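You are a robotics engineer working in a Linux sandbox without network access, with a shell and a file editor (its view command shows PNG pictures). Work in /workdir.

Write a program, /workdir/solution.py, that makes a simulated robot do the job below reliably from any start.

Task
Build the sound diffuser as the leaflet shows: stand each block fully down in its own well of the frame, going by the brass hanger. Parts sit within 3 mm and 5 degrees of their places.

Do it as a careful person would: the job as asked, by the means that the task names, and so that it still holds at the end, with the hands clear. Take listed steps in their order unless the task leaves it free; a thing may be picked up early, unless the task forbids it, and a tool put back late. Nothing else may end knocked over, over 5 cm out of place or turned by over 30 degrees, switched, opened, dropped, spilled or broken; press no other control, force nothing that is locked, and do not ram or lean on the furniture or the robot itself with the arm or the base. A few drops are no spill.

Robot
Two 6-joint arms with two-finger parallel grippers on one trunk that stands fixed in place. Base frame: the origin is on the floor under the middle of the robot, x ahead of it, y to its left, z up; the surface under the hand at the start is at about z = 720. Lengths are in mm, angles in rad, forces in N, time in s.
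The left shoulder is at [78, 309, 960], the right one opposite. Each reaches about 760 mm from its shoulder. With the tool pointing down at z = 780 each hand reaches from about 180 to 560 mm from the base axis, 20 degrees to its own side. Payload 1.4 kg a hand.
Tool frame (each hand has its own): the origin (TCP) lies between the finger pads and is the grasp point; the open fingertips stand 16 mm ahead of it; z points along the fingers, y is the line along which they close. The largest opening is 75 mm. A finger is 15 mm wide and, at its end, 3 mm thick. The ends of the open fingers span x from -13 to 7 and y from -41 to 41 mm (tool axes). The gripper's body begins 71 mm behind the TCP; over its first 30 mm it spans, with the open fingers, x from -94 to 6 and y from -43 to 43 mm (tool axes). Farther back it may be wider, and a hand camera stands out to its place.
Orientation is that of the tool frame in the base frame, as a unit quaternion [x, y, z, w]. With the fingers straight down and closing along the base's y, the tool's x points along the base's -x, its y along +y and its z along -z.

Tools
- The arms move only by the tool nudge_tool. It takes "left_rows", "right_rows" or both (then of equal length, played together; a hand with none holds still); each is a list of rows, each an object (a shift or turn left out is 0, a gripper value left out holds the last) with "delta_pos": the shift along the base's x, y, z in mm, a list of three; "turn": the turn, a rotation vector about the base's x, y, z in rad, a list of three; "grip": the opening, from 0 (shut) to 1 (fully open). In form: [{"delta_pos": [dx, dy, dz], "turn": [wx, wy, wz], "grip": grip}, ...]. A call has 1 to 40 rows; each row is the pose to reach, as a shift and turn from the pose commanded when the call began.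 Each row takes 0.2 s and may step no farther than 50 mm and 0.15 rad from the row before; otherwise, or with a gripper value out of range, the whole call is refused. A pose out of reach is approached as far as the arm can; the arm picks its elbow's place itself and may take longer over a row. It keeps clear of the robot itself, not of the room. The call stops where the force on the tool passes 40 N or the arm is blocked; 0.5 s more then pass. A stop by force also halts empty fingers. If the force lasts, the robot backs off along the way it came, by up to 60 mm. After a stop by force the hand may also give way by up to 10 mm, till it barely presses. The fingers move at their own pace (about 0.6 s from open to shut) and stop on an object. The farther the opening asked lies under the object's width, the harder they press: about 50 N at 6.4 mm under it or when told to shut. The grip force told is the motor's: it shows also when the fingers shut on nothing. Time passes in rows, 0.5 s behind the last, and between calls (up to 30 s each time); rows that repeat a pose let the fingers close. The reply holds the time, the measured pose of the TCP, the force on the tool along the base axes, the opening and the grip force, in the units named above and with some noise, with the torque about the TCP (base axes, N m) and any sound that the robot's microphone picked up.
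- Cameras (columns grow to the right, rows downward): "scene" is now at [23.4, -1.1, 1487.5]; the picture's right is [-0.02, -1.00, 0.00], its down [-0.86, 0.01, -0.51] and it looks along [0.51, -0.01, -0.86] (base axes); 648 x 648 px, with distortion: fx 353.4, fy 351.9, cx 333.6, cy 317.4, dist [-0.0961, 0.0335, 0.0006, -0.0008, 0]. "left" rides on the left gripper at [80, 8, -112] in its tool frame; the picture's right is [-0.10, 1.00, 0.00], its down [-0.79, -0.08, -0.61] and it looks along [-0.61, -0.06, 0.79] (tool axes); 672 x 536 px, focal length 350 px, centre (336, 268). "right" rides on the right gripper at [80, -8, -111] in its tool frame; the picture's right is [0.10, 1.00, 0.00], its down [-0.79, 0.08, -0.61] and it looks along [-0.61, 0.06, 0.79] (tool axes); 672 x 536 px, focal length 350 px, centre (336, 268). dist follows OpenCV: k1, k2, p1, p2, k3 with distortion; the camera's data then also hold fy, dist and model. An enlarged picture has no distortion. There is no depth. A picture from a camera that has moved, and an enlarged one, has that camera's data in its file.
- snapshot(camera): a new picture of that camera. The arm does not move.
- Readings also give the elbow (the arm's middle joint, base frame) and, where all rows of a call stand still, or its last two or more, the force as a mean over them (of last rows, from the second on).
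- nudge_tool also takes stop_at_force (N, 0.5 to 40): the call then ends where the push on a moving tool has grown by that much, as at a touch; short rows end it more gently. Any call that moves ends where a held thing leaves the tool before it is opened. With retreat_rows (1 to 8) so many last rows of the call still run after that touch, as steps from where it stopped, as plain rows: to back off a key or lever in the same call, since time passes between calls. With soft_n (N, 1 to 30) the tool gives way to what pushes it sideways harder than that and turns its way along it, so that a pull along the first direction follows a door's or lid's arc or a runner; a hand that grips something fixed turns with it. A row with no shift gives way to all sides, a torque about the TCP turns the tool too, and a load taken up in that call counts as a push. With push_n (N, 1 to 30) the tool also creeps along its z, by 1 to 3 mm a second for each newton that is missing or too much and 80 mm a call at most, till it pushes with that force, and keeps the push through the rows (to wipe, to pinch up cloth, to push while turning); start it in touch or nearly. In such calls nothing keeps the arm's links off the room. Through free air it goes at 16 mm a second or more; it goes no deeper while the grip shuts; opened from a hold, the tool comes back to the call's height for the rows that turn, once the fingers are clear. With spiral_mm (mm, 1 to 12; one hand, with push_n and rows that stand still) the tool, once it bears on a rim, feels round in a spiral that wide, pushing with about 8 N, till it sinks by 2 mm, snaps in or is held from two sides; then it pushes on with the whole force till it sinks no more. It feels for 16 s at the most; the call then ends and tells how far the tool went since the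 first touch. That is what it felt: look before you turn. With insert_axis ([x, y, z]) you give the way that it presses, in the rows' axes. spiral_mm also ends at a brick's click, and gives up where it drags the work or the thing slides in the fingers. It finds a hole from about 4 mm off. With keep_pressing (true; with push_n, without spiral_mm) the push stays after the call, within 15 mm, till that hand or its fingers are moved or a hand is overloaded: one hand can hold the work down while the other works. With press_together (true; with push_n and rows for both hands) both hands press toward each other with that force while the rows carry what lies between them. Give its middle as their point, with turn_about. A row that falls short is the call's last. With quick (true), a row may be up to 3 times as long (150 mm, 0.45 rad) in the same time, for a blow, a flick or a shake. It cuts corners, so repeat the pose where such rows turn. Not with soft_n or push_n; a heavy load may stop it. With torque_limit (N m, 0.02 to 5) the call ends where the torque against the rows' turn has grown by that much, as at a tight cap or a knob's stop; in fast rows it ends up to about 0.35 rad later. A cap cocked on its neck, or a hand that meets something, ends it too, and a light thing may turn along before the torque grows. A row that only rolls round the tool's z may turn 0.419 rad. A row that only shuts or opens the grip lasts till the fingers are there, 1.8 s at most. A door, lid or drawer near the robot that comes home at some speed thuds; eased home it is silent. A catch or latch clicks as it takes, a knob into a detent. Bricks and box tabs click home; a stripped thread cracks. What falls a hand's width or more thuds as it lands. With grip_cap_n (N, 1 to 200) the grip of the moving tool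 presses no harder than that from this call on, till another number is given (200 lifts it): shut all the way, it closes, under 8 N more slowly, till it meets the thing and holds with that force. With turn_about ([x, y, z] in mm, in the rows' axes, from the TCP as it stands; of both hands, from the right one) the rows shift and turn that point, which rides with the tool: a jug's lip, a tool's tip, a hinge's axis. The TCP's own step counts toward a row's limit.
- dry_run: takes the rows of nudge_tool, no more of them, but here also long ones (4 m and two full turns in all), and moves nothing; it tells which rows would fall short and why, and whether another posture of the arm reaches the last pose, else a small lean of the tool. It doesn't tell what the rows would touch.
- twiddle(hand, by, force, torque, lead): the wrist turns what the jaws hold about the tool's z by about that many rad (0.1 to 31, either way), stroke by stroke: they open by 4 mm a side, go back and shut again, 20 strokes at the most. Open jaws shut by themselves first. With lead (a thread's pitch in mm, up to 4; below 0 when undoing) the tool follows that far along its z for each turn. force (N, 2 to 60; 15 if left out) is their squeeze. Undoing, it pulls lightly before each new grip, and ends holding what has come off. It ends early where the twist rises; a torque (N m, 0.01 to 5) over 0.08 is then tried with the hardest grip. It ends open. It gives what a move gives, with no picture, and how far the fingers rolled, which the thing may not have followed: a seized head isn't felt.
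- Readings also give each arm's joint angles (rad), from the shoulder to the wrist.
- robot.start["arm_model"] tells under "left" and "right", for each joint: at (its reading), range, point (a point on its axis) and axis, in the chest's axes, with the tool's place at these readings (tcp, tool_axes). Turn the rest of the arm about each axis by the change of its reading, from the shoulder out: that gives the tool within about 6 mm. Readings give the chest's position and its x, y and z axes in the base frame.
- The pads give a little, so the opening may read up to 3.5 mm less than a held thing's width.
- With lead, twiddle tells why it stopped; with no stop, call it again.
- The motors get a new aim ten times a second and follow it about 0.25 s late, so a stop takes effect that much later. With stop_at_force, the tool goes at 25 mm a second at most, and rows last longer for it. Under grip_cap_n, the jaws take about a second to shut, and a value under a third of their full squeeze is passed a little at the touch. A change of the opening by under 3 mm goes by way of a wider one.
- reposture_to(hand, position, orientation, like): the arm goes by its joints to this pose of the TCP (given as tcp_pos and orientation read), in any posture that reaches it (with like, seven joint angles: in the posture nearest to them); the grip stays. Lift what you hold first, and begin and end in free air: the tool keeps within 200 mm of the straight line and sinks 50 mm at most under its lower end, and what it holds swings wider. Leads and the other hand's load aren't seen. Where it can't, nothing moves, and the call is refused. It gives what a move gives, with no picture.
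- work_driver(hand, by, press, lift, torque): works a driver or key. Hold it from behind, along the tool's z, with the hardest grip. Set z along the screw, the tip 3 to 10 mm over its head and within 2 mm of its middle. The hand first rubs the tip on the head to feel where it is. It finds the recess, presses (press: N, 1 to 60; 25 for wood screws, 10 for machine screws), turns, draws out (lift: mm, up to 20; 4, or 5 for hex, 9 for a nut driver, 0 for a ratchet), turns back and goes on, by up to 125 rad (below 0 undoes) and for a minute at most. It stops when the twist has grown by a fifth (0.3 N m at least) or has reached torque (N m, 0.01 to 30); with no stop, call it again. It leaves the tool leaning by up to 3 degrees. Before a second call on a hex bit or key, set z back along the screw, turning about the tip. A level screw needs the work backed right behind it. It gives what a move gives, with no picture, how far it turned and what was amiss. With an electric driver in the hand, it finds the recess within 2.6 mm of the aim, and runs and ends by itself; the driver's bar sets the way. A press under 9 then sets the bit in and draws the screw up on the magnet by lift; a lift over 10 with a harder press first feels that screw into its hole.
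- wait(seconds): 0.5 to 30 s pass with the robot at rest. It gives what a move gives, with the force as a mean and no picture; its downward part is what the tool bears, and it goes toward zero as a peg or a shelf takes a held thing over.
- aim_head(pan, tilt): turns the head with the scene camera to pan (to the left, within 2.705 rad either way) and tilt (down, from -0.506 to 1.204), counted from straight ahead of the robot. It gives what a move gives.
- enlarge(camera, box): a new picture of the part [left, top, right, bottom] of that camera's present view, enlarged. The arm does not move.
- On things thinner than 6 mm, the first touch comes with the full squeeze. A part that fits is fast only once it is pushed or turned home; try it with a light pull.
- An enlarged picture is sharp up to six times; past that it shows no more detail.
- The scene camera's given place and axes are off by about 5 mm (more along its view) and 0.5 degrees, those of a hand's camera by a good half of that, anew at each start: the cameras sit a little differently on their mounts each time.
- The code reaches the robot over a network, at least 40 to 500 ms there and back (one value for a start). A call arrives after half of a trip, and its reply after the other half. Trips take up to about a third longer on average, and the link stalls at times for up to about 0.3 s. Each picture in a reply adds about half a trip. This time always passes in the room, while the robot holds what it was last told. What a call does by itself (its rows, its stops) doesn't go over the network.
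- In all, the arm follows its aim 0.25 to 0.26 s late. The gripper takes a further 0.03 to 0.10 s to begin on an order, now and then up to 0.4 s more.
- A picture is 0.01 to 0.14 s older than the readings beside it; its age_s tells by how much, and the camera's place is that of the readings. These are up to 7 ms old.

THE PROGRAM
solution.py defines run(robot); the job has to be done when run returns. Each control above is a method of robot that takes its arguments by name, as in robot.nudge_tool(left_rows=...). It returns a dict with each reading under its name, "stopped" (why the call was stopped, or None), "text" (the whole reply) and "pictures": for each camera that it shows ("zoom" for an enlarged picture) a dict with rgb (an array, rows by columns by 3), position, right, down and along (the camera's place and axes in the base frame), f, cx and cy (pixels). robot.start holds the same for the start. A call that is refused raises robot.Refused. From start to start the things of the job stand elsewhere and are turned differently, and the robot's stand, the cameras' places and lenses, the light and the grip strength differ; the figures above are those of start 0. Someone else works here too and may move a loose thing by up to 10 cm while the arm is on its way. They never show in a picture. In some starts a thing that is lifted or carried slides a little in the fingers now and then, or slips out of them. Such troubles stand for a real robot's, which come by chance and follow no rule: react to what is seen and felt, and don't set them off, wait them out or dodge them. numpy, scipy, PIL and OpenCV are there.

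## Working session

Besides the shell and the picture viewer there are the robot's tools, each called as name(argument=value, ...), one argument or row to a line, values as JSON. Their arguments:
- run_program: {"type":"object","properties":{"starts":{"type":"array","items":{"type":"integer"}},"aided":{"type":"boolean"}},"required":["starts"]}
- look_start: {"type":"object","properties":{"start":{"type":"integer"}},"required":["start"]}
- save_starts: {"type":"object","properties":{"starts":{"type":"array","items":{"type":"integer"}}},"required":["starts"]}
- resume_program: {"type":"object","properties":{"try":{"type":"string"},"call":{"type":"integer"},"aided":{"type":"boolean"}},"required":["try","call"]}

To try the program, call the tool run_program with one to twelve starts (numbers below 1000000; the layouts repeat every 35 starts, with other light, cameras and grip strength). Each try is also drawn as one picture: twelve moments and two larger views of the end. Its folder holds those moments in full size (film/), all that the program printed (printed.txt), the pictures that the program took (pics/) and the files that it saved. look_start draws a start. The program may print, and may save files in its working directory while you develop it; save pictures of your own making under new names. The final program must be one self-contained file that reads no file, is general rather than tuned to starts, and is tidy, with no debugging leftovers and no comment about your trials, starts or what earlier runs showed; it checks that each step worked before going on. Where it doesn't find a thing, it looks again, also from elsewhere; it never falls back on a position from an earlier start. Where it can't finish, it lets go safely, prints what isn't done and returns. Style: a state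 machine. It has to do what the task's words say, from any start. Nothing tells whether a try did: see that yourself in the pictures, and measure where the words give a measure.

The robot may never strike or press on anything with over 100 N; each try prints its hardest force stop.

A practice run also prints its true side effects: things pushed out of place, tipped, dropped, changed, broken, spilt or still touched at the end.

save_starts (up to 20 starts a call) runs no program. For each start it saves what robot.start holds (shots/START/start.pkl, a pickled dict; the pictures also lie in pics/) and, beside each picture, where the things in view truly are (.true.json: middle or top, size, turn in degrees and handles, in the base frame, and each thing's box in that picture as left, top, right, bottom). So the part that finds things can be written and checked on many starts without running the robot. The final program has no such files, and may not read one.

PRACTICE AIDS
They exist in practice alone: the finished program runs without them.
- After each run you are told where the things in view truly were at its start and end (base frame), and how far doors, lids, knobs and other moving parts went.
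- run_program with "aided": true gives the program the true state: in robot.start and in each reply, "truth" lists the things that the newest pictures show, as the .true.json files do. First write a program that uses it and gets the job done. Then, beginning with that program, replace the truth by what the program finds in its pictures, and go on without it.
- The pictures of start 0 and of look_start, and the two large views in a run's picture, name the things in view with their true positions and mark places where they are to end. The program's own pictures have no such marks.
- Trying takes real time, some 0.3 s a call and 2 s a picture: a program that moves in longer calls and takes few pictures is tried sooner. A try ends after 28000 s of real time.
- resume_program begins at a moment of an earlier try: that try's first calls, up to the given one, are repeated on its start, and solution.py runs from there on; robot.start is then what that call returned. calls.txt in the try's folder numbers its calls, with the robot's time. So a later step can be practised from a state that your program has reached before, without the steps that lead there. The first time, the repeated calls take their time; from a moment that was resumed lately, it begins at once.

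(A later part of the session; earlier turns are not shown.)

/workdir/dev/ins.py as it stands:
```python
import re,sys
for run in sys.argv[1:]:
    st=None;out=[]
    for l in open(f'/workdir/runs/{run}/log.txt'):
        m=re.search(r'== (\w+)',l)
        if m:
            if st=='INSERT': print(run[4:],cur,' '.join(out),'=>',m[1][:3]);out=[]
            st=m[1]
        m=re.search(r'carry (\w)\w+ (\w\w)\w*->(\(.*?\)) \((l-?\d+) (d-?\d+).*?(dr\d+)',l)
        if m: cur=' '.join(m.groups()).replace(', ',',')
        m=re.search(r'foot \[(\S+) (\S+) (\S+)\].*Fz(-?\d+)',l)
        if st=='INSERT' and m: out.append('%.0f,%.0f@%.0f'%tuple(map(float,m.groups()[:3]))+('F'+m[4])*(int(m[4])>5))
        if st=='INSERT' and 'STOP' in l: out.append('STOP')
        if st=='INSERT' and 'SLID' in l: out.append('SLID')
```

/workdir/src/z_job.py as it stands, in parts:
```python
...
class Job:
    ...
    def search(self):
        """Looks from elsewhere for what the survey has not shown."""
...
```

run_program(
  starts=[5,6,8,10,11,12,13,14,15,17,18,19],
  aided=true,
)

```text
start 5: the program ran to its end; ended at 659 s after 435 calls; force stops 0; side effects: block blue was dropped, not set down; block red was dropped, not set down; picture: runs/012_start5/film.png
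truly, at the start (base frame, mm): diffuser frame middle [521.0, -83.0, 738.0], turned -93.0 degrees; red diffuser block middle [593.0, 96.0, 775.0], turned -90.0 degrees; yellow diffuser block middle [476.0, 242.0, 750.0], turned 177.0 degrees; blue diffuser block middle [516.0, 134.0, 765.0], turned -90.0 degrees; brown diffuser block middle [439.0, 58.0, 745.0], turned -90.0 degrees; blue diffuser block middle [515.0, -331.0, 765.0], turned 0.0 degrees; yellow diffuser block middle [346.0, -265.0, 750.0], turned -150.0 degrees; yellow diffuser block middle [516.0, 58.0, 755.0], turned -90.0 degrees; red diffuser block middle [525.0, -273.0, 775.0], turned -94.0 degrees; brown diffuser block middle [448.0, -309.0, 745.0], turned -14.0 degrees; orange t-shirt middle [648.0, 372.0, 755.0], its own corners (two of the hem, then the upper outer ends) [[653.0, 452.0, 722.0], [671.0, 377.0, 721.0], [550.0, 355.0, 721.0], [721.0, 432.0, 723.0]], the middle of its top edge [596.0, 280.0, 722.0], 17% lying open; square block tray middle [485.0, -309.0, 726.0], turned -94.0 degrees
truly, at the end (base frame, mm): diffuser frame middle [521.0, -83.0, 738.0], turned -93.0 degrees; red diffuser block middle [485.0, -81.0, 788.0], turned -4.0 degrees; yellow diffuser block middle [487.0, -31.0, 768.0], turned 177.0 degrees; blue diffuser block middle [583.0, -137.0, 778.0], turned 177.0 degrees; brown diffuser block middle [537.0, -34.0, 758.0], turned -93.0 degrees; blue diffuser block middle [535.0, -84.0, 778.0], turned -3.0 degrees; yellow diffuser block middle [584.0, -87.0, 768.0], turned 177.0 degrees; yellow diffuser block middle [533.0, -134.0, 768.0], turned -93.0 degrees; red diffuser block middle [588.0, -37.0, 788.0], turned -93.0 degrees; brown diffuser block middle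 [483.0, -132.0, 758.0], turned -3.0 degrees; square block tray middle [484.0, -309.0, 726.0], turned -93.0 degrees; orange t-shirt middle [648.0, 372.0, 755.0], its own corners (two of the hem, then the upper outer ends) [[653.0, 452.0, 722.0], [671.0, 377.0, 721.0], [550.0, 355.0, 721.0], [721.0, 432.0, 723.0]], the middle of its top edge [596.0, 280.0, 722.0], 17% lying open

start 6: the program ran to its end; ended at 1055 s after 584 calls; force stops 0; side effects: none; picture: runs/012_start6/film.png
truly, at the start (base frame, mm): diffuser frame middle [482.0, -63.0, 738.0], turned -98.0 degrees; red diffuser block middle [592.0, 124.0, 775.0], turned 54.0 degrees; yellow diffuser block middle [350.0, 158.0, 750.0], turned 100.0 degrees; blue diffuser block middle [516.0, 184.0, 765.0], turned -90.0 degrees; brown diffuser block middle [439.0, 108.0, 745.0], turned -90.0 degrees; blue diffuser block middle [531.0, -429.0, 760.0], turned -138.0 degrees; yellow diffuser block middle [339.0, -251.0, 750.0], turned 34.0 degrees; yellow diffuser block middle [516.0, 108.0, 755.0], turned -90.0 degrees; red diffuser block middle [474.0, -228.0, 775.0], turned 18.0 degrees; brown diffuser block middle [347.0, -346.0, 740.0], turned 152.0 degrees; square block tray middle [486.0, -263.0, 726.0], turned -90.0 degrees; orange t-shirt middle [648.0, 422.0, 755.0], its own corners (two of the hem, then the upper outer ends) [[653.0, 502.0, 722.0], [671.0, 427.0, 721.0], [550.0, 405.0, 721.0], [721.0, 482.0, 723.0]], the middle of its top edge [596.0, 330.0, 722.0], 17% lying open
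truly, at the end (base frame, mm): diffuser frame middle [455.0, -85.0, 738.0], turned -95.0 degrees; red diffuser block middle [420.0, -81.0, 788.0], turned 85.0 degrees; yellow diffuser block middle [464.0, -136.0, 768.0], turned -95.0 degrees; blue diffuser block middle [469.0, -86.0, 778.0], turned 175.0 degrees; brown diffuser block middle [474.0, -37.0, 758.0], turned -95.0 degrees; blue diffuser block middle [515.0, -141.0, 778.0], turned -95.0 degrees; yellow diffuser block middle [520.0, -90.0, 768.0], turned -5.0 degrees; yellow diffuser block middle [423.0, -32.0, 768.0], turned -95.0 degrees; red diffuser block middle [523.0, -41.0, 788.0], turned -5.0 degrees; brown diffuser block middle [415.0, -132.0, 758.0], turned 175.0 degrees; orange t-shirt middle [648.0, 422.0, 755.0], its own corners (two of the hem, then the upper outer ends) [[653.0, 502.0, 722.0], [671.0, 427.0, 721.0], [550.0, 405.0, 721.0], [721.0, 482.0, 723.0]], the middle of its top edge [596.0, 330.0, 722.0], 17% lying open; square block tray middle [486.0, -263.0, 726.0], turned -90.0 degrees

start 8: the program ran to its end; ended at 1205 s after 717 calls; force stops 0; side effects: none; picture: runs/012_start8/film.png
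truly, at the start (base frame, mm): diffuser frame middle [541.0, -94.0, 738.0], turned -178.0 degrees; red diffuser block middle [593.0, 96.0, 775.0], turned -90.0 degrees; yellow diffuser block middle [439.0, 134.0, 755.0], turned -90.0 degrees; blue diffuser block middle [516.0, 134.0, 765.0], turned -90.0 degrees; brown diffuser block middle [340.0, 66.0, 740.0], turned 116.0 degrees; blue diffuser block middle [545.0, -348.0, 765.0], turned 0.0 degrees; yellow diffuser block middle [332.0, -221.0, 750.0], turned 155.0 degrees; yellow diffuser block middle [516.0, 58.0, 755.0], turned -90.0 degrees; red diffuser block middle [477.0, -274.0, 775.0], turned 152.0 degrees; brown diffuser block middle [359.0, -407.0, 740.0], turned 96.0 degrees; square block tray middle [494.0, -308.0, 726.0], turned -85.0 degrees; orange t-shirt middle [648.0, 372.0, 755.0], its own corners (two of the hem, then the upper outer ends) [[653.0, 452.0, 722.0], [671.0, 377.0, 721.0], [550.0, 355.0, 721.0], [721.0, 432.0, 723.0]], the middle of its top edge [596.0, 280.0, 722.0], 17% lying open
truly, at the end (base frame, mm): diffuser frame middle [541.0, -94.0, 738.0], turned -178.0 degrees; red diffuser block middle [540.0, -58.0, 788.0], turned -178.0 degrees; yellow diffuser block middle [544.0, -158.0, 768.0], turned -178.0 degrees; blue diffuser block middle [494.0, -160.0, 778.0], turned -178.0 degrees; brown diffuser block middle [490.0, -60.0, 758.0], turned 92.0 degrees; blue diffuser block middle [542.0, -108.0, 778.0], turned 3.0 degrees; yellow diffuser block middle [591.0, -56.0, 768.0], turned 93.0 degrees; yellow diffuser block middle [492.0, -110.0, 768.0], turned -177.0 degrees; red diffuser block middle [594.0, -156.0, 788.0], turned 92.0 degrees; brown diffuser block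 middle [592.0, -106.0, 758.0], turned 92.0 degrees; square block tray middle [494.0, -308.0, 726.0], turned -85.0 degrees; orange t-shirt middle [648.0, 372.0, 755.0], its own corners (two of the hem, then the upper outer ends) [[653.0, 452.0, 722.0], [671.0, 377.0, 721.0], [550.0, 355.0, 721.0], [721.0, 432.0, 723.0]], the middle of its top edge [596.0, 280.0, 722.0], 17% lying open

start 10: the program ran to its end; ended at 815 s after 505 calls; force stops 0; side effects: none; picture: runs/012_start10/film.png
truly, at the start (base frame, mm): diffuser frame middle [511.0, -102.0, 738.0], turned 175.0 degrees; red diffuser block middle [600.0, 86.0, 775.0], turned 77.0 degrees; yellow diffuser block middle [342.0, 155.0, 750.0], turned -59.0 degrees; blue diffuser block middle [516.0, 134.0, 765.0], turned -90.0 degrees; brown diffuser block middle [439.0, 58.0, 745.0], turned -90.0 degrees; blue diffuser block middle [518.0, -483.0, 760.0], turned -76.0 degrees; yellow diffuser block middle [353.0, -275.0, 750.0], turned 101.0 degrees; yellow diffuser block middle [516.0, 58.0, 755.0], turned -90.0 degrees; red diffuser block middle [514.0, -309.0, 775.0], turned 94.0 degrees; brown diffuser block middle [413.0, -478.0, 740.0], turned -91.0 degrees; orange t-shirt middle [648.0, 372.0, 755.0], its own corners (two of the hem, then the upper outer ends) [[653.0, 452.0, 722.0], [671.0, 377.0, 721.0], [550.0, 355.0, 721.0], [721.0, 432.0, 723.0]], the middle of its top edge [596.0, 280.0, 722.0], 17% lying open; square block tray middle [500.0, -299.0, 726.0], turned -88.0 degrees
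truly, at the end (base frame, mm): diffuser frame middle [511.0, -102.0, 738.0], turned 175.0 degrees; red diffuser block middle [515.0, -66.0, 788.0], turned 85.0 degrees; yellow diffuser block middle [565.0, -71.0, 768.0], turned -5.0 degrees; blue diffuser block middle [456.0, -162.0, 778.0], turned 175.0 degrees; brown diffuser block middle [561.0, -120.0, 758.0], turned -95.0 degrees; blue diffuser block middle [510.0, -116.0, 778.0], turned -5.0 degrees; yellow diffuser block middle [506.0, -166.0, 768.0], turned 85.0 degrees; yellow diffuser block middle [460.0, -111.0, 768.0], turned 176.0 degrees; red diffuser block middle [556.0, -171.0, 788.0], turned 85.0 degrees; brown diffuser block middle [465.0, -62.0, 758.0], turned -5.0 degrees; square block tray middle [501.0, -299.0, 726.0], turned -88.0 degrees; orange t-shirt middle [648.0, 372.0, 755.0], its own corners (two of the hem, then the upper outer ends) [[653.0, 452.0, 722.0], [671.0, 377.0, 721.0], [550.0, 355.0, 721.0], [721.0, 432.0, 723.0]], the middle of its top edge [596.0, 280.0, 722.0], 17% lying open

start 11: the program ran to its end; ended at 523 s after 256 calls; force stops 0; side effects: none; picture: runs/012_start11/film.png
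truly, at the start (base frame, mm): diffuser frame middle [494.0, -65.0, 738.0], turned -96.0 degrees; red diffuser block middle [598.0, 187.0, 775.0], turned 76.0 degrees; yellow diffuser block middle [341.0, 158.0, 750.0], turned -158.0 degrees; blue diffuser block middle [516.0, 184.0, 765.0], turned -90.0 degrees; brown diffuser block middle [439.0, 108.0, 745.0], turned -90.0 degrees; blue diffuser block middle [562.0, -408.0, 760.0], turned 117.0 degrees; yellow diffuser block middle [442.0, -216.0, 755.0], turned -90.0 degrees; yellow diffuser block middle [516.0, 108.0, 755.0], turned -90.0 degrees; red diffuser block middle [510.0, -229.0, 775.0], turned -7.0 degrees; brown diffuser block middle [340.0, -294.0, 740.0], turned -103.0 degrees; orange t-shirt middle [648.0, 422.0, 755.0], its own corners (two of the hem, then the upper outer ends) [[653.0, 502.0, 722.0], [671.0, 427.0, 721.0], [550.0, 405.0, 721.0], [721.0, 482.0, 723.0]], the middle of its top edge [596.0, 330.0, 722.0], 17% lying open; square block tray middle [480.0, -254.0, 726.0], turned -90.0 degrees; long block tray middle [516.0, 146.0, 726.0], turned -90.0 degrees
truly, at the end (base frame, mm): diffuser frame middle [494.0, -65.0, 738.0], turned -96.0 degrees; red diffuser block middle [378.0, 252.0, 770.0], turned 90.0 degrees; yellow diffuser block middle [337.0, 81.0, 742.0], turned 95.0 degrees; blue diffuser block middle [516.0, 184.0, 765.0], turned -91.0 degrees; brown diffuser block middle [453.0, -111.0, 758.0], turned -96.0 degrees; blue diffuser block middle [562.0, -408.0, 760.0], turned 117.0 degrees; yellow diffuser block middle [554.0, -92.0, 778.0], turned -4.0 degrees; yellow diffuser block middle [451.0, 48.0, 756.0], turned -6.0 degrees; red diffuser block middle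 [320.0, -237.0, 770.0], turned 0.0 degrees; brown diffuser block middle [514.0, -17.0, 758.0], turned -96.0 degrees; orange t-shirt middle [648.0, 422.0, 755.0], its own corners (two of the hem, then the upper outer ends) [[653.0, 502.0, 722.0], [671.0, 427.0, 721.0], [550.0, 405.0, 721.0], [721.0, 482.0, 723.0]], the middle of its top edge [596.0, 330.0, 722.0], 17% lying open; square block tray middle [480.0, -254.0, 726.0], turned -90.0 degrees
Not done: these blocks are not fully down in their wells: yellow, yellow, yellow, blue, blue, red, red

start 12: the program ran to its end; ended at 1459 s after 828 calls; force stops 0; side effects: none; picture: runs/012_start12/film.png
truly, at the start (base frame, mm): diffuser frame middle [498.0, -123.0, 738.0], turned -93.0 degrees; red diffuser block middle [590.0, 96.0, 775.0], turned -93.0 degrees; yellow diffuser block middle [344.0, 173.0, 750.0], turned 88.0 degrees; blue diffuser block middle [515.0, 138.0, 765.0], turned -93.0 degrees; brown diffuser block middle [435.0, 65.0, 745.0], turned -93.0 degrees; blue diffuser block middle [560.0, -469.0, 760.0], turned 26.0 degrees; yellow diffuser block middle [442.0, -266.0, 755.0], turned -90.0 degrees; yellow diffuser block middle [511.0, 62.0, 755.0], turned -93.0 degrees; red diffuser block middle [507.0, -276.0, 775.0], turned 82.0 degrees; brown diffuser block middle [456.0, -468.0, 740.0], turned -124.0 degrees; square block tray middle [480.0, -304.0, 726.0], turned -90.0 degrees; orange t-shirt middle [648.0, 372.0, 755.0], its own corners (two of the hem, then the upper outer ends) [[653.0, 452.0, 722.0], [671.0, 377.0, 721.0], [550.0, 355.0, 721.0], [721.0, 432.0, 723.0]], the middle of its top edge [596.0, 280.0, 722.0], 17% lying open; long block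 tray middle [513.0, 100.0, 726.0], turned -93.0 degrees
truly, at the end (base frame, mm): diffuser frame middle [498.0, -123.0, 738.0], turned -93.0 degrees; red diffuser block middle [462.0, -121.0, 788.0], turned -92.0 degrees; yellow diffuser block middle [562.0, -127.0, 768.0], turned -3.0 degrees; blue diffuser block middle [560.0, -176.0, 778.0], turned -3.0 degrees; brown diffuser block middle [459.0, -172.0, 758.0], turned -93.0 degrees; blue diffuser block middle [512.0, -124.0, 778.0], turned 177.0 degrees; yellow diffuser block middle [510.0, -175.0, 768.0], turned -92.0 degrees; yellow diffuser block middle [464.0, -71.0, 768.0], turned -93.0 degrees; red diffuser block middle [565.0, -76.0, 788.0], turned 87.0 degrees; brown diffuser block middle [514.0, -73.0, 758.0], turned -93.0 degrees; square block tray middle [480.0, -304.0, 726.0], turned -90.0 degrees; orange t-shirt middle [648.0, 372.0, 755.0], its own corners (two of the hem, then the upper outer ends) [[653.0, 452.0, 722.0], [671.0, 377.0, 721.0], [550.0, 355.0, 721.0], [721.0, 432.0, 723.0]], the middle of its top edge [596.0, 280.0, 722.0], 17% lying open

start 13: the program ran to its end; ended at 604 s after 367 calls; force stops 0; side effects: none; picture: runs/012_start13/film.png
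truly, at the start (base frame, mm): diffuser frame middle [543.0, -121.0, 738.0], turned -86.0 degrees; red diffuser block middle [605.0, 113.0, 775.0], turned -4.0 degrees; yellow diffuser block middle [339.0, 135.0, 750.0], turned -91.0 degrees; blue diffuser block middle [501.0, 247.0, 760.0], turned 79.0 degrees; brown diffuser block middle [343.0, 64.0, 740.0], turned 141.0 degrees; blue diffuser block middle [509.0, -335.0, 765.0], turned -163.0 degrees; yellow diffuser block middle [347.0, -270.0, 750.0], turned -112.0 degrees; yellow diffuser block middle [514.0, 81.0, 755.0], turned -105.0 degrees; red diffuser block middle [518.0, -266.0, 775.0], turned -90.0 degrees; brown diffuser block middle [339.0, -393.0, 740.0], turned 38.0 degrees; long block tray middle [516.0, 96.0, 726.0], turned -90.0 degrees; square block tray middle [480.0, -304.0, 726.0], turned -90.0 degrees
truly, at the end (base frame, mm): diffuser frame middle [543.0, -121.0, 738.0], turned -86.0 degrees; red diffuser block middle [507.0, -123.0, 788.0], turned -86.0 degrees; yellow diffuser block middle [560.0, -170.0, 768.0], turned -176.0 degrees; blue diffuser block middle [557.0, -120.0, 778.0], turned 94.0 degrees; brown diffuser block middle [509.0, -173.0, 758.0], turned -177.0 degrees; blue diffuser block middle [610.0, -166.0, 778.0], turned -176.0 degrees; yellow diffuser block middle [606.0, -116.0, 768.0], turned -86.0 degrees; yellow diffuser block middle [503.0, -73.0, 768.0], turned -177.0 degrees; red diffuser block middle [603.0, -66.0, 788.0], turned -177.0 degrees; brown diffuser block middle [554.0, -69.0, 758.0], turned 94.0 degrees; square block tray middle [481.0, -304.0, 726.0], turned -90.0 degrees; orange t-shirt middle [648.0, 372.0, 755.0], its own corners (two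 of the hem, then the upper outer ends) [[653.0, 452.0, 722.0], [671.0, 377.0, 721.0], [550.0, 355.0, 721.0], [721.0, 432.0, 723.0]], the middle of its top edge [596.0, 280.0, 722.0], 17% lying open

start 14: the program ran to its end; ended at 1100 s after 559 calls; force stops 0; side effects: none; picture: runs/012_start14/film.png
truly, at the start (base frame, mm): diffuser frame middle [518.0, -133.0, 738.0], turned -89.0 degrees; red diffuser block middle [656.0, 136.0, 775.0], turned 127.0 degrees; yellow diffuser block middle [500.0, 135.0, 755.0], turned -88.0 degrees; blue diffuser block middle [574.0, 123.0, 765.0], turned -179.0 degrees; brown diffuser block middle [408.0, 15.0, 740.0], turned 145.0 degrees; blue diffuser block middle [508.0, -420.0, 760.0], turned 55.0 degrees; yellow diffuser block middle [492.0, -266.0, 755.0], turned -90.0 degrees; yellow diffuser block middle [580.0, 62.0, 755.0], turned -88.0 degrees; red diffuser block middle [568.0, -266.0, 775.0], turned -90.0 degrees; brown diffuser block middle [403.0, -349.0, 740.0], turned 121.0 degrees; square block tray middle [530.0, -304.0, 726.0], turned -90.0 degrees
truly, at the end (base frame, mm): diffuser frame middle [518.0, -133.0, 738.0], turned -89.0 degrees; red diffuser block middle [481.0, -134.0, 788.0], turned -179.0 degrees; yellow diffuser block middle [533.0, -183.0, 768.0], turned -179.0 degrees; blue diffuser block middle [532.0, -133.0, 778.0], turned 1.0 degrees; brown diffuser block middle [531.0, -83.0, 758.0], turned 91.0 degrees; blue diffuser block middle [583.0, -183.0, 778.0], turned 91.0 degrees; yellow diffuser block middle [583.0, -133.0, 768.0], turned -89.0 degrees; yellow diffuser block middle [481.0, -84.0, 768.0], turned -89.0 degrees; red diffuser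 block middle [582.0, -82.0, 788.0], turned -89.0 degrees; brown diffuser block middle [482.0, -185.0, 758.0], turned 91.0 degrees; square block tray middle [530.0, -304.0, 726.0], turned -90.0 degrees

start 15: the program ran to its end; ended at 570 s after 361 calls; force stops 0; side effects: none; picture: runs/012_start15/film.png
truly, at the start (base frame, mm): diffuser frame middle [512.0, -164.0, 738.0], turned -94.0 degrees; red diffuser block middle [590.0, 65.0, 775.0], turned -30.0 degrees; yellow diffuser block middle [394.0, 204.0, 750.0], turned -102.0 degrees; blue diffuser block middle [522.0, 153.0, 760.0], turned 53.0 degrees; brown diffuser block middle [355.0, 15.0, 740.0], turned -94.0 degrees; blue diffuser block middle [525.0, -397.0, 765.0], turned -87.0 degrees; yellow diffuser block middle [329.0, -301.0, 750.0], turned -125.0 degrees; yellow diffuser block middle [486.0, 11.0, 755.0], turned -7.0 degrees; red diffuser block middle [522.0, -321.0, 775.0], turned -87.0 degrees; brown diffuser block middle [340.0, -403.0, 740.0], turned 46.0 degrees; square block tray middle [486.0, -360.0, 726.0], turned -87.0 degrees; orange t-shirt middle [648.0, 322.0, 755.0], its own corners (two of the hem, then the upper outer ends) [[653.0, 402.0, 722.0], [671.0, 327.0, 721.0], [550.0, 305.0, 721.0], [721.0, 382.0, 723.0]], the middle of its top edge [596.0, 230.0, 722.0], 17% lying open; long block tray middle [516.0, 45.0, 726.0], turned -90.0 degrees
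truly, at the end (base frame, mm): diffuser frame middle [512.0, -164.0, 738.0], turned -94.0 degrees; red diffuser block middle [477.0, -162.0, 788.0], turned -94.0 degrees; yellow diffuser block middle [480.0, -112.0, 768.0], turned 176.0 degrees; blue diffuser block middle [574.0, -218.0, 778.0], turned -4.0 degrees; brown diffuser block middle [473.0, -212.0, 758.0], turned -94.0 degrees; blue diffuser block middle [527.0, -165.0, 778.0], turned 176.0 degrees; yellow diffuser block middle [576.0, -168.0, 768.0], turned -94.0 degrees; yellow diffuser block middle [524.0, -215.0, 768.0], turned -3.0 degrees; red diffuser block middle [580.0, -118.0, 788.0], turned -93.0 degrees; brown diffuser block middle [529.0, -115.0, 758.0], turned 87.0 degrees; square block tray middle [486.0, -360.0, 726.0], turned -87.0 degrees; orange t-shirt middle [648.0, 322.0, 755.0], its own corners (two of the hem, then the upper outer ends) [[653.0, 402.0, 722.0], [671.0, 327.0, 721.0], [550.0, 305.0, 721.0], [721.0, 382.0, 723.0]], the middle of its top edge [596.0, 230.0, 722.0], 17% lying open

start 17: the program ran to its end; ended at 793 s after 456 calls; force stops 0; side effects: none; picture: runs/012_start17/film.png
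truly, at the start (base frame, mm): diffuser frame middle [605.0, -111.0, 738.0], turned 90.0 degrees; red diffuser block middle [618.0, 58.0, 775.0], turned -154.0 degrees; yellow diffuser block middle [393.0, 128.0, 750.0], turned -40.0 degrees; blue diffuser block middle [566.0, 134.0, 765.0], turned -90.0 degrees; brown diffuser block middle [431.0, -124.0, 740.0], turned -6.0 degrees; blue diffuser block middle [544.0, -419.0, 760.0], turned 1.0 degrees; yellow diffuser block middle [406.0, -268.0, 750.0], turned 105.0 degrees; yellow diffuser block middle [524.0, 65.0, 755.0], turned -119.0 degrees; red diffuser block middle [550.0, -342.0, 775.0], turned -85.0 degrees; brown diffuser block middle [480.0, -409.0, 740.0], turned -80.0 degrees; orange t-shirt middle [698.0, 372.0, 755.0], its own corners (two of the hem, then the upper outer ends) [[703.0, 453.0, 722.0], [721.0, 377.0, 721.0], [600.0, 356.0, 721.0], [771.0, 433.0, 723.0]], the middle of its top edge [645.0, 280.0, 722.0], 17% lying open
truly, at the end (base frame, mm): diffuser frame middle [606.0, -111.0, 738.0], turned 90.0 degrees; red diffuser block middle [618.0, 58.0, 775.0], turned -154.0 degrees; yellow diffuser block middle [642.0, -161.0, 768.0], turned -90.0 degrees; blue diffuser block middle [592.0, -111.0, 778.0], turned 180.0 degrees; brown diffuser block middle [642.0, -61.0, 758.0], turned 0.0 degrees; blue diffuser block middle [568.0, -213.0, 769.0], turned 90.0 degrees; yellow diffuser block middle [592.0, -60.0, 768.0], turned 90.0 degrees; yellow diffuser block middle [541.0, -111.0, 768.0], turned 180.0 degrees; red diffuser block middle [550.0, -343.0, 775.0], turned -87.0 degrees; brown diffuser block middle [592.0, -161.0, 758.0], turned -90.0 degrees; square block tray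 middle [530.0, -304.0, 726.0], turned -90.0 degrees
Not done: these blocks are not fully down in their wells: blue, red, red

start 18: the program ran to its end; ended at 577 s after 367 calls; force stops 0; side effects: none; picture: runs/012_start18/film.png
truly, at the start (base frame, mm): diffuser frame middle [588.0, -35.0, 738.0], turned -89.0 degrees; red diffuser block middle [643.0, 146.0, 775.0], turned -90.0 degrees; yellow diffuser block middle [374.0, 238.0, 750.0], turned 151.0 degrees; blue diffuser block middle [566.0, 184.0, 765.0], turned -90.0 degrees; brown diffuser block middle [406.0, 151.0, 740.0], turned -159.0 degrees; blue diffuser block middle [568.0, -292.0, 765.0], turned -90.0 degrees; yellow diffuser block middle [402.0, -232.0, 750.0], turned -151.0 degrees; yellow diffuser block middle [566.0, 108.0, 755.0], turned -90.0 degrees; red diffuser block middle [524.0, -225.0, 775.0], turned -168.0 degrees; brown diffuser block middle [492.0, -292.0, 745.0], turned -90.0 degrees; orange t-shirt middle [698.0, 422.0, 755.0], its own corners (two of the hem, then the upper outer ends) [[703.0, 502.0, 722.0], [721.0, 427.0, 721.0], [600.0, 405.0, 721.0], [771.0, 482.0, 723.0]], the middle of its top edge [646.0, 330.0, 722.0], 17% lying open; square block tray middle [530.0, -254.0, 726.0], turned -90.0 degrees
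truly, at the end (base frame, mm): diffuser frame middle [588.0, -35.0, 738.0], turned -89.0 degrees; red diffuser block middle [652.0, 17.0, 788.0], turned -88.0 degrees; yellow diffuser block middle [653.0, -34.0, 768.0], turned 91.0 degrees; blue diffuser block middle [603.0, -35.0, 778.0], turned -89.0 degrees; brown diffuser block middle [602.0, 16.0, 758.0], turned -179.0 degrees; blue diffuser block middle [654.0, -84.0, 778.0], turned -89.0 degrees; yellow diffuser block middle [603.0, -85.0, 768.0], turned -179.0 degrees; yellow diffuser block middle [552.0, 16.0, 768.0], turned -89.0 degrees; red diffuser block middle [552.0, -35.0, 788.0], turned -89.0 degrees; brown diffuser block middle [553.0, -86.0, 758.0], turned -179.0 degrees; square block tray middle [530.0, -254.0, 726.0], turned -90.0 degrees

start 19: the program ran to its end; ended at 611 s after 391 calls; force stops 0; side effects: none; picture: runs/012_start19/film.png
truly, at the start (base frame, mm): diffuser frame middle [522.0, -119.0, 738.0], turned -88.0 degrees; red diffuser block middle [578.0, 138.0, 775.0], turned 100.0 degrees; yellow diffuser block middle [333.0, 186.0, 750.0], turned 102.0 degrees; blue diffuser block middle [516.0, 134.0, 765.0], turned -90.0 degrees; brown diffuser block middle [340.0, 97.0, 740.0], turned -124.0 degrees; blue diffuser block middle [528.0, -349.0, 765.0], turned -87.0 degrees; yellow diffuser block middle [334.0, -231.0, 750.0], turned 109.0 degrees; yellow diffuser block middle [535.0, 72.0, 755.0], turned 0.0 degrees; red diffuser block middle [524.0, -273.0, 775.0], turned -87.0 degrees; brown diffuser block middle [449.0, -341.0, 745.0], turned -34.0 degrees; square block tray middle [488.0, -313.0, 726.0], turned -87.0 degrees
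truly, at the end (base frame, mm): diffuser frame middle [522.0, -119.0, 738.0], turned -88.0 degrees; red diffuser block middle [486.0, -120.0, 788.0], turned 91.0 degrees; yellow diffuser block middle [538.0, -169.0, 768.0], turned 1.0 degrees; blue diffuser block middle [537.0, -119.0, 778.0], turned -178.0 degrees; brown diffuser block middle [535.0, -69.0, 758.0], turned -179.0 degrees; blue diffuser block middle [588.0, -168.0, 778.0], turned 2.0 degrees; yellow diffuser block middle [587.0, -117.0, 768.0], turned 92.0 degrees; yellow diffuser block middle [484.0, -70.0, 768.0], turned 92.0 degrees; red diffuser block middle [585.0, -68.0, 788.0], turned -89.0 degrees; brown diffuser block middle [488.0, -171.0, 758.0], turned 2.0 degrees; square block tray middle [488.0, -313.0, 726.0], turned -87.0 degrees; orange t-shirt middle [648.0, 372.0, 755.0], its own corners (two of the hem, then the upper outer ends) [[653.0, 452.0, 722.0], [671.0, 377.0, 721.0], [550.0, 355.0, 721.0], [721.0, 432.0, 723.0]], the middle of its top edge [596.0, 280.0, 722.0], 17% lying open
```

```bash
cd /workdir && cat > dev/sum.py <<'E'
# compact story of runs
import re,sys
for run in sys.argv[1:]:
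    out=[];st=None;n=0
    for l in open(f'/workdir/runs/{run}/log.txt'):
        m=re.search(r'== (\w+) #(\d+)',l)
        if m:
            if st=='INSERT': out.append('i%d'%n)
            if st in('APPROACH','GRASP','CARRY','INSERT') and m[1]=='CLEAR': out.append('!%s@%s'%(st[:3],last))
            st=m[1];n=0
            if st in('SEARCH','SHOVE','GIVE_UP','DONE'): out.append(st+'#'+m[2])
            if st=='RECOVER': out.append('DROP')
        m=re.search(r' (d\d\d\d) ',l)
        if m: n+=1;last=m[1]
        m=re.search(r'plan (\w)\w+ (\w\w)\w*->(\(.*?\)|\[.*?\]) \((l-?\d+) .* (c\S+)\)',l)
        if m: out.append('| %s%s%s%s%s'%(m[1].upper(),m[2],m[3].replace(' ','') if m[3][0]=='(' else '>',m[4],' '+m[5] if float(m[5][1:])>5 else ''))
        if 'carry' in l and '->[' in l and out and '>' not in [o for o in out if o[0]=='|'][-1]: out.append('aside')
        if 'SABOTAGE' in l: out.append('sab')
        if 'SLID' in l: out.append('slid')
        if 'STOP' in l and 'sabotage' not in l: out.append('stop'+st[:3])
        if ' gone ' in l: out.append('gone:'+l.split()[2][:2])
    print(run,' '.join(out))
E
python3 dev/sum.py $(ls runs | grep ^012)
```

```text
012_start10 | Rbr(0,1)l25 | Rbr(0,1)l25 sab DROP | Rbr(0,1)l25 i4 | Rbr(-1,-1)l50 c7.2 slid i2 sab DROP | Rbr(-1,-1)l5 i3 | Rye(-1,1)l40 sab DROP | Rye(-1,1)l40 sab DROP | Rye(-1,1)l40 i6 | Rye(1,0)l0 i4 | Rye(0,-1)l35 sab DROP | Lye>l-45 c10.4 | Lye>l-45 c11.0 gone:ye | Rye(0,-1)l10 sab DROP | Lye>l-40 c7.6 | Rye(0,-1)l15 !APP@d089 gone:ye | Rye(0,-1)l25 i4 | Rbl(0,0)l15 i16 i5 | Lbl>l15 | Rbl(1,-1)l5 i8 | Rre(1,1)l20 i4 | Lre(-1,0)l40 i12
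012_start11 | Rbr(0,1)l25 | Rbr(0,1)l25 i3 | Rbr(-1,-1)l35 i3 | Rye(1,0)l30 sab DROP | Rye(1,0)l35 sab DROP gone:re | Lye(1,0)l45 | Lye(1,0)l45 !APP@d035 gone:ye | Lre>l30 c7.5 sab DROP | Lre>l-5 c7.1 stopSET | Lye>l20 sab DROP | Rye(1,0)l40 sab DROP | Rre>l10 c7.1 sab DROP | Rre>l10 c7.4 stopSET | Rye(1,0)l50 slid i1 !INS@d068 slid i2 slid GIVE_UP#253 stopGIV
012_start12 | Rbr(0,1)l20 | Rbr(0,1)l20 i3 | Rbr(-1,-1)l25 i3 | Rye(1,0)l30 i4 | Rye(0,-1)l35 i4 | Lye(-1,1)l30 | Lye(-1,1)l30 i4 | Rbl(1,-1)l25 !APP@d056 gone:bl | Rbl(1,-1)l20 sab DROP | Lbl>l20 sab DROP | Rbl>l-45 c8.9 slid gone:bl | Rbl>l-40 c8.4 sab DROP | Lbl>l55 c8.5 | Rbl(1,-1)l25 sab DROP gone:ye | Rbl>l43 c76.8 !APP@d087 gone:bl gone:ye | Rbl(1,-1)l50 c6.3 sab DROP gone:ye | Rye(1,0)l25 sab DROP | Rye(1,0)l25 slid aside | Rye(1,0)l25 aside | Rye(1,0)l25 i4 !INS@d115 i4 !INS@d121 i4 !INS@d127 i4 !INS@d133 i4 !INS@d139 i4 !INS@d145 i4 !INS@d151 i4 !INS@d157 aside stopSET | Rye(1,0)l20 aside stopSET | Rye(1,0)l20 aside stopSET | Rye(1,0)l20 aside slid aside stopSET | Rye(1,0)l20 slid i4 !INS@d185 i5 !INS@d192 i6 !INS@d200 i3 !INS@d205 i3 !INS@d210 i3 | Lbl>l5 c5.6 | Rbl(1,-1)l25 i3 | Rbl>l-45 c9.4 | Rbl(0,0)l15 aside stopSET | Rbl(0,0)l15 i5 | Rre(1,1)l30 i4 | Lre(-1,0)l45 i5
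012_start13 | Rbr(0,1)l25 | Rbr(0,1)l25 sab DROP | Rbr(0,1)l25 i3 | Rbr(-1,-1)l5 i3 | Rye(1,0)l35 i4 | Rye(0,-1)l20 i5 | Rye(-1,1)l40 slid i4 | Rbl(1,-1)l35 sab DROP gone:re | Rbl(1,-1)l35 i6 | Lbl>l10 | Lbl>l10 sab DROP | Rbl>l-45 c8.4 sab DROP | Lbl>l-40 c7.8 | Rbl(0,0)l25 i3 | Rre(1,1)l40 i4 | Lre>l35 slid | Rre(-1,0)l15 i4
012_start14 | Rbr(0,1)l20 | Rbr(0,1)l20 sab DROP | Rbr(0,1)l20 sab DROP | Rbr(0,1)l20 i4 | Rbr(-1,-1)l5 i3 | Rye(1,0)l30 i4 | Rye(0,-1)l50 sab DROP | Lbl>l25 c6.8 | Lbl>l25 c6.8 stopSET | Rye(0,-1)l50 sab DROP | Lye>l-40 c7.0 slid sab DROP gone:ye | Lye>l-40 c8.5 !APP@d067 | Rye>l-40 c8.7 !APP@d074 | Lye>l-40 c9.4 !APP@d081 | Rye>l-40 c10.1 !APP@d088 | Lbl>l10 c11.0 sab DROP | Lye>l-40 c11.3 !APP@d099 | Rye>l-40 c11.6 !APP@d106 | Rye(0,-1)l60 c11.7 slid i2 i5 | Lye>l-45 c9.4 | Rye(-1,1)l10 i4 | Rbl(1,-1)l25 slid i4 | Lbl>l-45 c8.2 | Rbl(0,0)l20 slid i4 | Rre(1,1)l35 i4 | Lre(-1,0)l50 slid slid i8 i5
012_start15 | Rbr(0,1)l15 | Rbr(0,1)l15 sab DROP | Rbr(0,1)l15 sab DROP | Rbr(0,1)l15 sab DROP | Rbr(0,1)l15 i3 | Rbr(-1,-1)l30 i3 | Rye(1,0)l25 i4 | Rye(0,-1)l25 i4 | Rye(-1,1)l40 i4 | Rbl(1,-1)l20 sab DROP | Rbl(1,-1)l45 i3 | Rre>l10 c9.3 stopSET | Rbl>l-35 c6.7 | Rbl(0,0)l15 i3 | Rre(1,1)l30 i6 | Rre(-1,0)l50 i4
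012_start17 SEARCH#7 | Rbr(-1,-1)l45 sab DROP | Rbr(-1,-1)l45 i4 | Rbr(0,1)l55 c6.2 sab DROP | Rbr(0,1)l50 c7.2 !APP@d054 gone:bl SEARCH#193 | Rbr(0,1)l55 c10.2 sab !CAR@d061 stopINS stopINS i16 i11 | Rye(-1,1)l35 i4 | Rye(0,-1)l35 i5 | Rye(1,0)l35 slid i4 | Rbl(0,0)l30 sab DROP | Lbl>l25 stopSET | Rbl(0,0)l30 i5 | Rbl>l-1 c90.1 !APP@d147 gone:bl GIVE_UP#456
012_start18 | Lbr(0,1)l45 | Lbr(0,1)l45 sab DROP | Lbr(0,1)l45 i4 | Rbr(-1,-1)l20 | Rbr(-1,-1)l30 i4 | Rye(1,0)l50 i6 | Rye(0,-1)l35 i5 | Lye(-1,1)l35 i4 | Rre>l10 c6.0 | Rbl(1,-1)l45 i3 | Lbl(0,0)l50 c5.4 i3 | Lre(1,1)l55 c5.4 i9 | Rre(-1,0)l30 sab DROP | Rre(-1,0)l-40 c5.3 i16 i5
012_start19 | Rbr(0,1)l25 | Rbr(0,1)l25 i6 | Rbr(-1,-1)l30 i4 | Rye(1,0)l30 i4 | Rye(0,-1)l30 sab DROP | Rye(0,-1)l15 i5 | Lye(-1,1)l30 | Lye(-1,1)l35 i4 | Rbl(1,-1)l30 i3 | Lbl>l35 stopSET | Rbl(0,0)l20 i3 | Rre(1,1)l35 i4 | Lre(-1,0)l50 sab DROP | Lre>l-35 c5.6 | Rre(-1,0)l15 sab DROP | Rre(-1,0)l15 sab DROP | Rre(-1,0)l-45 c5.3 i12
012_start5 | Rbr(0,1)l30 | Rbr(0,1)l30 !APP@d006 gone:br | Rbr(0,1)l35 i3 | Rbr(-1,-1)l35 i4 | Rye(1,0)l35 i4 | Rye(0,-1)l40 i4 | Lye(-1,1)l30 | Lye(-1,1)l30 i4 | Rbl(1,-1)l30 sab DROP | Lbl>l20 sab DROP | Lbl>l20 | Rbl(1,-1)l30 i3 | Rre>l15 c11.2 stopSET | Rbl>l-45 c8.6 | Rbl(0,0)l25 i3 | Rre(1,1)l45 i4 | Lre(-1,0)l40 sab DROP | Lre(-1,0)l50 c5.1 !CAR@d121 sab DROP | Lre>l60 c6.8 sab DROP | Lre(-1,0)l50 c5.5 slid i4 i4
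012_start6 | Rbr(0,1)l25 | Rbr(0,1)l25 sab DROP | Rbr(0,1)l25 sab DROP | Lbr(0,1)l30 | Lbr(0,1)l30 i3 | Rbr>l22 SHOVE#90 gone:br | Rbr>l-14 SHOVE#102 gone:br | Rbr>l10 SHOVE#114 gone:br | Rbr>l-38 SHOVE#126 gone:br | Rbr>l-40 c11.1 | Rbr(-1,-1)l5 i3 | Rye(1,0)l25 i4 | Rye(0,-1)l25 sab DROP | Lye(0,-1)l45 sab DROP | Lye(0,-1)l55 c6.5 sab DROP | Lye(0,-1)l55 c5.9 slid i8 !INS@d088 i6 !INS@d096 slid i5 | Lbl>l10 c8.5 stopSET | Lye(-1,1)l50 c5.5 sab DROP | Rye>l-45 c10.2 | Rye(-1,1)l10 i4 | Rbl(1,-1)l15 stopCAR DROP | Rbl(1,-1)l15 stopCAR DROP | Rbl(1,-1)l20 i3 | Lbl(0,0)l55 c6.8 i3 | Rre(1,1)l30 i6 | Lre(-1,0)l35 stopCAR DROP | Lre>l-45 c6.6 slid gone:re | Rre(-1,0)l10 i4
012_start8 | Rbr(0,1)l30 | Rbr(0,1)l30 slid i3 | Rbr(-1,-1)l15 i4 | Rye(-1,1)l35 i3 | Rye(1,0)l40 sab DROP | Rye>l-45 c9.3 sab DROP | Rye(1,0)l35 sab DROP | Rye(1,0)l40 sab DROP | Rye>l-40 c8.0 slid | Rye(1,0)l15 sab DROP | Rye(1,0)l15 sab DROP | Rye(1,0)l15 i4 | Rre>l10 stopSET | Rye>l-5 c84.9 SHOVE#262 gone:ye | Rye>l-30 c9.7 !GRA@d084 | Rye>l-25 c9.5 !APP@d091 | Rye>l59 SHOVE#304 gone:ye | Rye>l-65 c18.5 stopSET | Lye(0,-1)l55 c6.0 | Lye(0,-1)l55 c5.9 slid i7 i1 !INS@d118 stopCLE i2 !INS@d122 stopCLE slid i1 !INS@d126 i1 !INS@d129 slid i2 !INS@d133 i2 !INS@d137 stopCLE i3 !INS@d142 aside slid aside | Rye(0,-1)l10 i4 | Rbl(0,0)l20 i7 | Lbl>l20 slid stopSET | Rbl(1,-1)l10 i4 | Rre(1,1)l30 i5 | Lre(-1,0)l45 !CAR@d200 slid i1 !INS@d204 i1 !INS@d207 slid aside | Rre(-1,0)l30 stopCAR DROP | Rre(-1,0)l30 slid i2 slid i5 slid i4 i7
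```

```bash
cd /workdir && python3 dev/ins.py 012_start10 012_start17 012_start18 012_start19 | awk 'NF>14' | cut -c1-330; echo; grep -v -E "TEXT" runs/012_start12/log.txt | awk '/d096|d097/{f=1} f{print} /d122/{exit}' | cut -c1-215
```

```text
start10 r ye (-1,1) l40 d20 dr0 -2,-2@34 -0,2@5 0,2@4 -0,1@3 -1,-0@-10 -1,-0@-18 => REL
start10 r bl (0,0) l15 d11 dr0 -2,0@54 2,-1@4 1,-1@2 0,-1@-5 -2,-0@51 1,1@7 0,0@-5 -2,-1@50 2,1@6 0,0@4 -0,-0@-6 -2,-1@50 2,0@8 -0,-1@-7 -2,-2@49 2,-0@7 => CAR
start10 r bl (1,-1) l5 d11 dr0 -2,1@75 -0,2@3 -1,-0@1 0,0@-6 -2,-1@71 3,1@7 -0,-0@4 0,-0@-8 => REL
start10 l re (-1,0) l40 d11 dr0 -4,4@68 2,0@5 4,-2@7 -2,3@0 -0,2@2 -0,-0@-6 -1,1@69 2,-3@9 -3,2@0 1,-2@7 -1,-0@2 -0,-0@-8 => REL
start17 r br (0,1) l52 d14 dr0 4,12@13 0,1@11 1,-0@3 STOP 3,-2@0 1,-3@11 -2,-1@2 -0,-1@2 STOP 2,1@-1 1,1@13 -1,-1@1 1,1@-6 0,0@12 -2,-0@1 0,-0@2 1,1@-6 2,0@14 => CAR
start17 r br (0,1) l52 d14 dr0 1,-2@16 2,-0@4 -1,1@-1 -0,1@-1 -3,1@10 1,1@3 6,0@1 -1,0@9 2,0@9 -1,1@-1 -0,1@-9 => REL
start18 r ye (1,0) l50 d22 dr0 -4,3@35 -2,-0@1 2,0@6 -1,-2@2 0,-0@-10 0,-0@-17 => REL
start18 l re (1,1) l56 d20 dr0 -3,3@72 0,2@4 1,1@4 1,-0@-2F6 -3,2@65 2,-1@10 1,0@4 1,-0@-8 0,0@-18 => REL
start18 r re (-1,0) l-41 d5 dr0 21,10@113 19,8@109 20,8@112 18,7@109 16,6@106 12,2@100 14,4@107 12,2@102 12,2@104 5,-3@93 4,-2@90 5,-1@95 -2,-4@86 -3,-4@85 -6,-3@82 -2,1@88 => CAR
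start19 r br (0,1) l24 d8 dr0 -3,-1@11 -2,0@2 2,2@5 -2,-1@0 1,-0@5 1,-0@-8 => REL
start19 r re (-1,0) l-46 d5 dr0 7,-13@66 6,5@76 1,1@75 0,0@1 1,1@-3 -0,4@79 -2,1@3 -2,2@-3F8 1,1@74 1,1@3 1,0@-5 0,1@-14 => REL

 573 d096 s1.0 *wo100 ye51 bl98 *ye82 in [-0.8 0.3 -1.1] G [10.2 -0.8 24.5 24.9] foot [-16.2 3.6 3.6] rot [-0.5 4.8 -2.0] Fz-2 ERR [-13.3 3.6 8.5] t3
 573 == CARRY #314
 573 carry right yellow->(1, 0) (l25 d5.5 x10.2 dr0 c0.4)
 573 SABOTAGE 3 7
 577 STOP right 7 sabotage [-6.3 -2.2 -1.6] 0.00
 577 == RECOVER #316
 578 == CLEAR #317
 582 == SURVEY #318
 582 found yellow [557.7 -123.9 785.3] 3.52 None 0.82
 582 d097 [] [517.5 -123.7 738.0] 1100 wo89 br98w ye100w ye93w re100 re99 br100w bl100 bl99 ye90
 582 == CHOOSE #321
 582 plan right yellow->(1, 0) (l25 d5.0 x9.0 dr0 c4.7)
 582 == APPROACH #321
 591 d098 s0.3 wo100 ye100 re100 re97 bl100 *ye97 in [-0.0 -0.2 0.3] ERR [-5.2 0.4 2.3] t19
 594 d099 s0.8 wo100 ye77 re100 bl100 *ye81 in [-0.1 0.9 0.1] ERR [-4.0 0.2 1.4] t19
 594 == GRASP #326
 598 at grasp [-1.1 -0.3 -3.3 -0.2 0.4 -0.1]
 601 slid? 4.96 11.17 (18, 6)
 601 SLID [11.5 -1.1 -1.9 -1.0 -23.7 0.6]
 601 d100 s1.1 ye64 bl100 *ye95 in [-0.6 -1.2 -1.2] G [7.2 0.6 23.4 1.4] foot [22.9 -1.9 11.3] rot [-2.8 -27.7 0.3] Fz-2 ERR [6.3 -0.6 -1.1] t21
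 601 == CARRY #331
 601 carry right yellow->[ 320. -100.  750.] (l1 d6.6 x7.2 dr0 c0.1)
 606 d101 s0.6 *wo82 br95 ye95 ye96 re100 re97 bl97 *ye96 in [0.5 0.6 0.3] G [9.4 -0.3 20.9 8.5] ERR [0.3 1.6 0.2] t5
 606 == SET_DOWN #333
 612 == RELEASE #335
 612 release -19.83 [-0.2 -0.5 5.9]
 615 == CLEAR #337
 619 == SURVEY #338
 619 d102 [] [517.6 -123.7 738.0] 978 wo90 br98w ye97w ye91w re99 re99 br100w bl100 bl97 ye96
 619 == CHOOSE #341
 619 plan right yellow->(1, 0) (l25 d8.0 x0.0 dr0 c2.1)
 619 == APPROACH #341
 625 d103 s0.8 wo78 br97 ye95 ye100 re96 bl78 *ye96 in [-0.3 0.6 0.5] ERR [0.1 1.9 -0.6] t0
 628 d104 s0.9 wo82 br100 ye93 re97 bl100 *ye100 in [0.5 -0.8 0.1] ERR [0.3 2.3 -1.0] t0
 628 == GRASP #346
 631 at grasp [1.1 -0.8 0.5 -0.0 0.1 -0.0]
 634 slid? 31.58 10.13 (31, 10)
 634 d105 s0.3 *wo83 re98 br56 *ye65 in [-0.4 -0.1 -0.2] G [-0.1 -0.3 22.6 24.5] ERR [0.3 2.3 -1.7] t0
 634 == CARRY #350
 634 carry right yellow->[330. 170. 750.] (l25 d7.4 x-0.1 dr0 c0.1)
 639 d106 s0.4 re100 *ye94 in [0.5 0.1 0.3] G [-0.1 -0.3 22.5 24.5] ERR [0.8 4.3 -1.5] t0
 639 == SET_DOWN #352
 643 == RELEASE #354
 643 release -19.80 [-3.2 -5.4 5.3]
 646 == CLEAR #356
 652 == SURVEY #357
 652 d107 [] [517.6 -123.7 738.0] 996 wo90 br98w ye97w ye95w re98 re99 br100w bl100 bl98 ye97
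 652 == CHOOSE #360
 652 plan right yellow->(1, 0) (l25 d8.0 x0.0 dr0 c2.1)
 652 == APPROACH #360
 660 d108 s0.6 re98 *ye100 in [-0.3 0.4 -0.6] ERR [1.7 2.2 -1.1] t0
 662 d109 s0.4 re100 *ye98 in [-0.0 0.3 0.5] ERR [1.5 2.2 -1.0] t0
 662 == GRASP #365
 665 at grasp [0.7 1.0 0.7 -0.1 0.1 0.2]
 668 d110 s0.0 *ye100 in [0.0 0.0 0.0] G [1.4 -0.2 21.2 25.7] ERR [-0.9 3.6 1.3] t0
 668 == CARRY #369
 668 carry right yellow->(1, 0) (l26 d8.8 x1.4 dr0 c1.1)
 674 d111 s0.8 *wo100 re100 *ye94 in [-0.1 -1.3 -0.4] G [1.4 -0.1 21.3 25.7] foot [2.8 -2.1 128.3] rot [-0.2 -0.6 0.6] Fz-2 ERR [0.8 0.8 0.3] t2
 674 == INSERT #371
 679 d112 s0.4 *wo100 ye81 bl94 *ye96 in [0.5 -0.1 0.2] G [1.4 -0.1 21.3 25.7] foot [-3.2 0.6 53.6] rot [-0.2 0.6 0.1] Fz1 ERR [0.5 0.4 0.6] t0
 682 d113 s0.4 ye72 bl100 *ye93 in [-0.2 0.4 -0.4] G [1.4 -0.1 21.2 25.7] foot [-0.3 1.1 3.1] rot [-0.1 0.2 0.0] Fz1 ERR [1.1 -0.1 0.1] t1
 684 d114 s0.4 ye63 bl100 *ye100 in [-0.1 0.4 -0.1] G [1.4 -0.1 21.2 25.7] foot [0.0 -0.9 -9.7] rot [-0.0 -0.0 -0.2] Fz0 ERR [1.3 -0.2 -0.7] t1
 686 d115 s0.3 ye45 bl100 in [0.0 0.2 0.2] G [1.4 -0.1 21.2 25.7] foot [0.4 -0.3 -17.8] rot [-0.0 -0.2 -0.2] Fz0 ERR [0.6 0.4 0.2] t1
 688 == CLEAR #380
 693 == SURVEY #381
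 693 d116 [] [517.6 -123.7 738.0] 1101 wo90 br98w ye97w ye90w re99 re99 br100w bl100 bl96 ye82
 693 == CHOOSE #384
 693 == CARRY #384
 693 carry right yellow->(1, 0) (l26 d8.8 x1.4 dr0 c2.6)
 700 d117 s0.5 *wo100 re96 bl100 *ye98 in [-0.4 -0.6 -0.5] G [1.4 -0.1 21.3 25.6] foot [0.3 0.8 100.7] rot [0.5 -0.2 0.9] Fz0 ERR [0.5 0.2 0.7] t1
 700 == INSERT #386
 704 d118 s0.3 *wo100 ye81 bl91 *ye98 in [0.2 -0.1 -0.0] G [1.4 -0.1 21.3 25.6] foot [-1.7 -1.2 56.0] rot [-0.2 0.5 0.3] Fz1 ERR [-0.1 0.7 0.0] t0
 708 d119 s0.3 ye77 bl100 *ye97 in [0.3 -0.0 0.3] G [1.4 -0.1 21.2 25.6] foot [0.0 0.4 2.7] rot [-0.1 0.1 -0.2] Fz1 ERR [0.4 0.2 -0.3] t1
 710 d120 s0.1 ye67 bl100 *ye100 in [0.0 -0.0 -0.0] G [1.4 -0.1 21.2 25.6] foot [0.5 0.3 -7.7] rot [-0.2 0.2 -0.3] Fz1 ERR [1.0 0.3 0.3] t1
 712 d121 s0.2 ye44 bl100 in [0.1 0.1 0.2] G [1.4 -0.1 21.3 25.6] foot [0.6 0.5 -17.5] rot [-0.1 0.0 -0.4] Fz0 ERR [0.9 0.3 -0.5] t1
 714 == CLEAR #395
 718 == SURVEY #396
 718 d122 [] [517.6 -123.7 738.0] 1101 wo91 br98w ye97w ye89w re99 re100 br100w bl100 bl97 ye76
```

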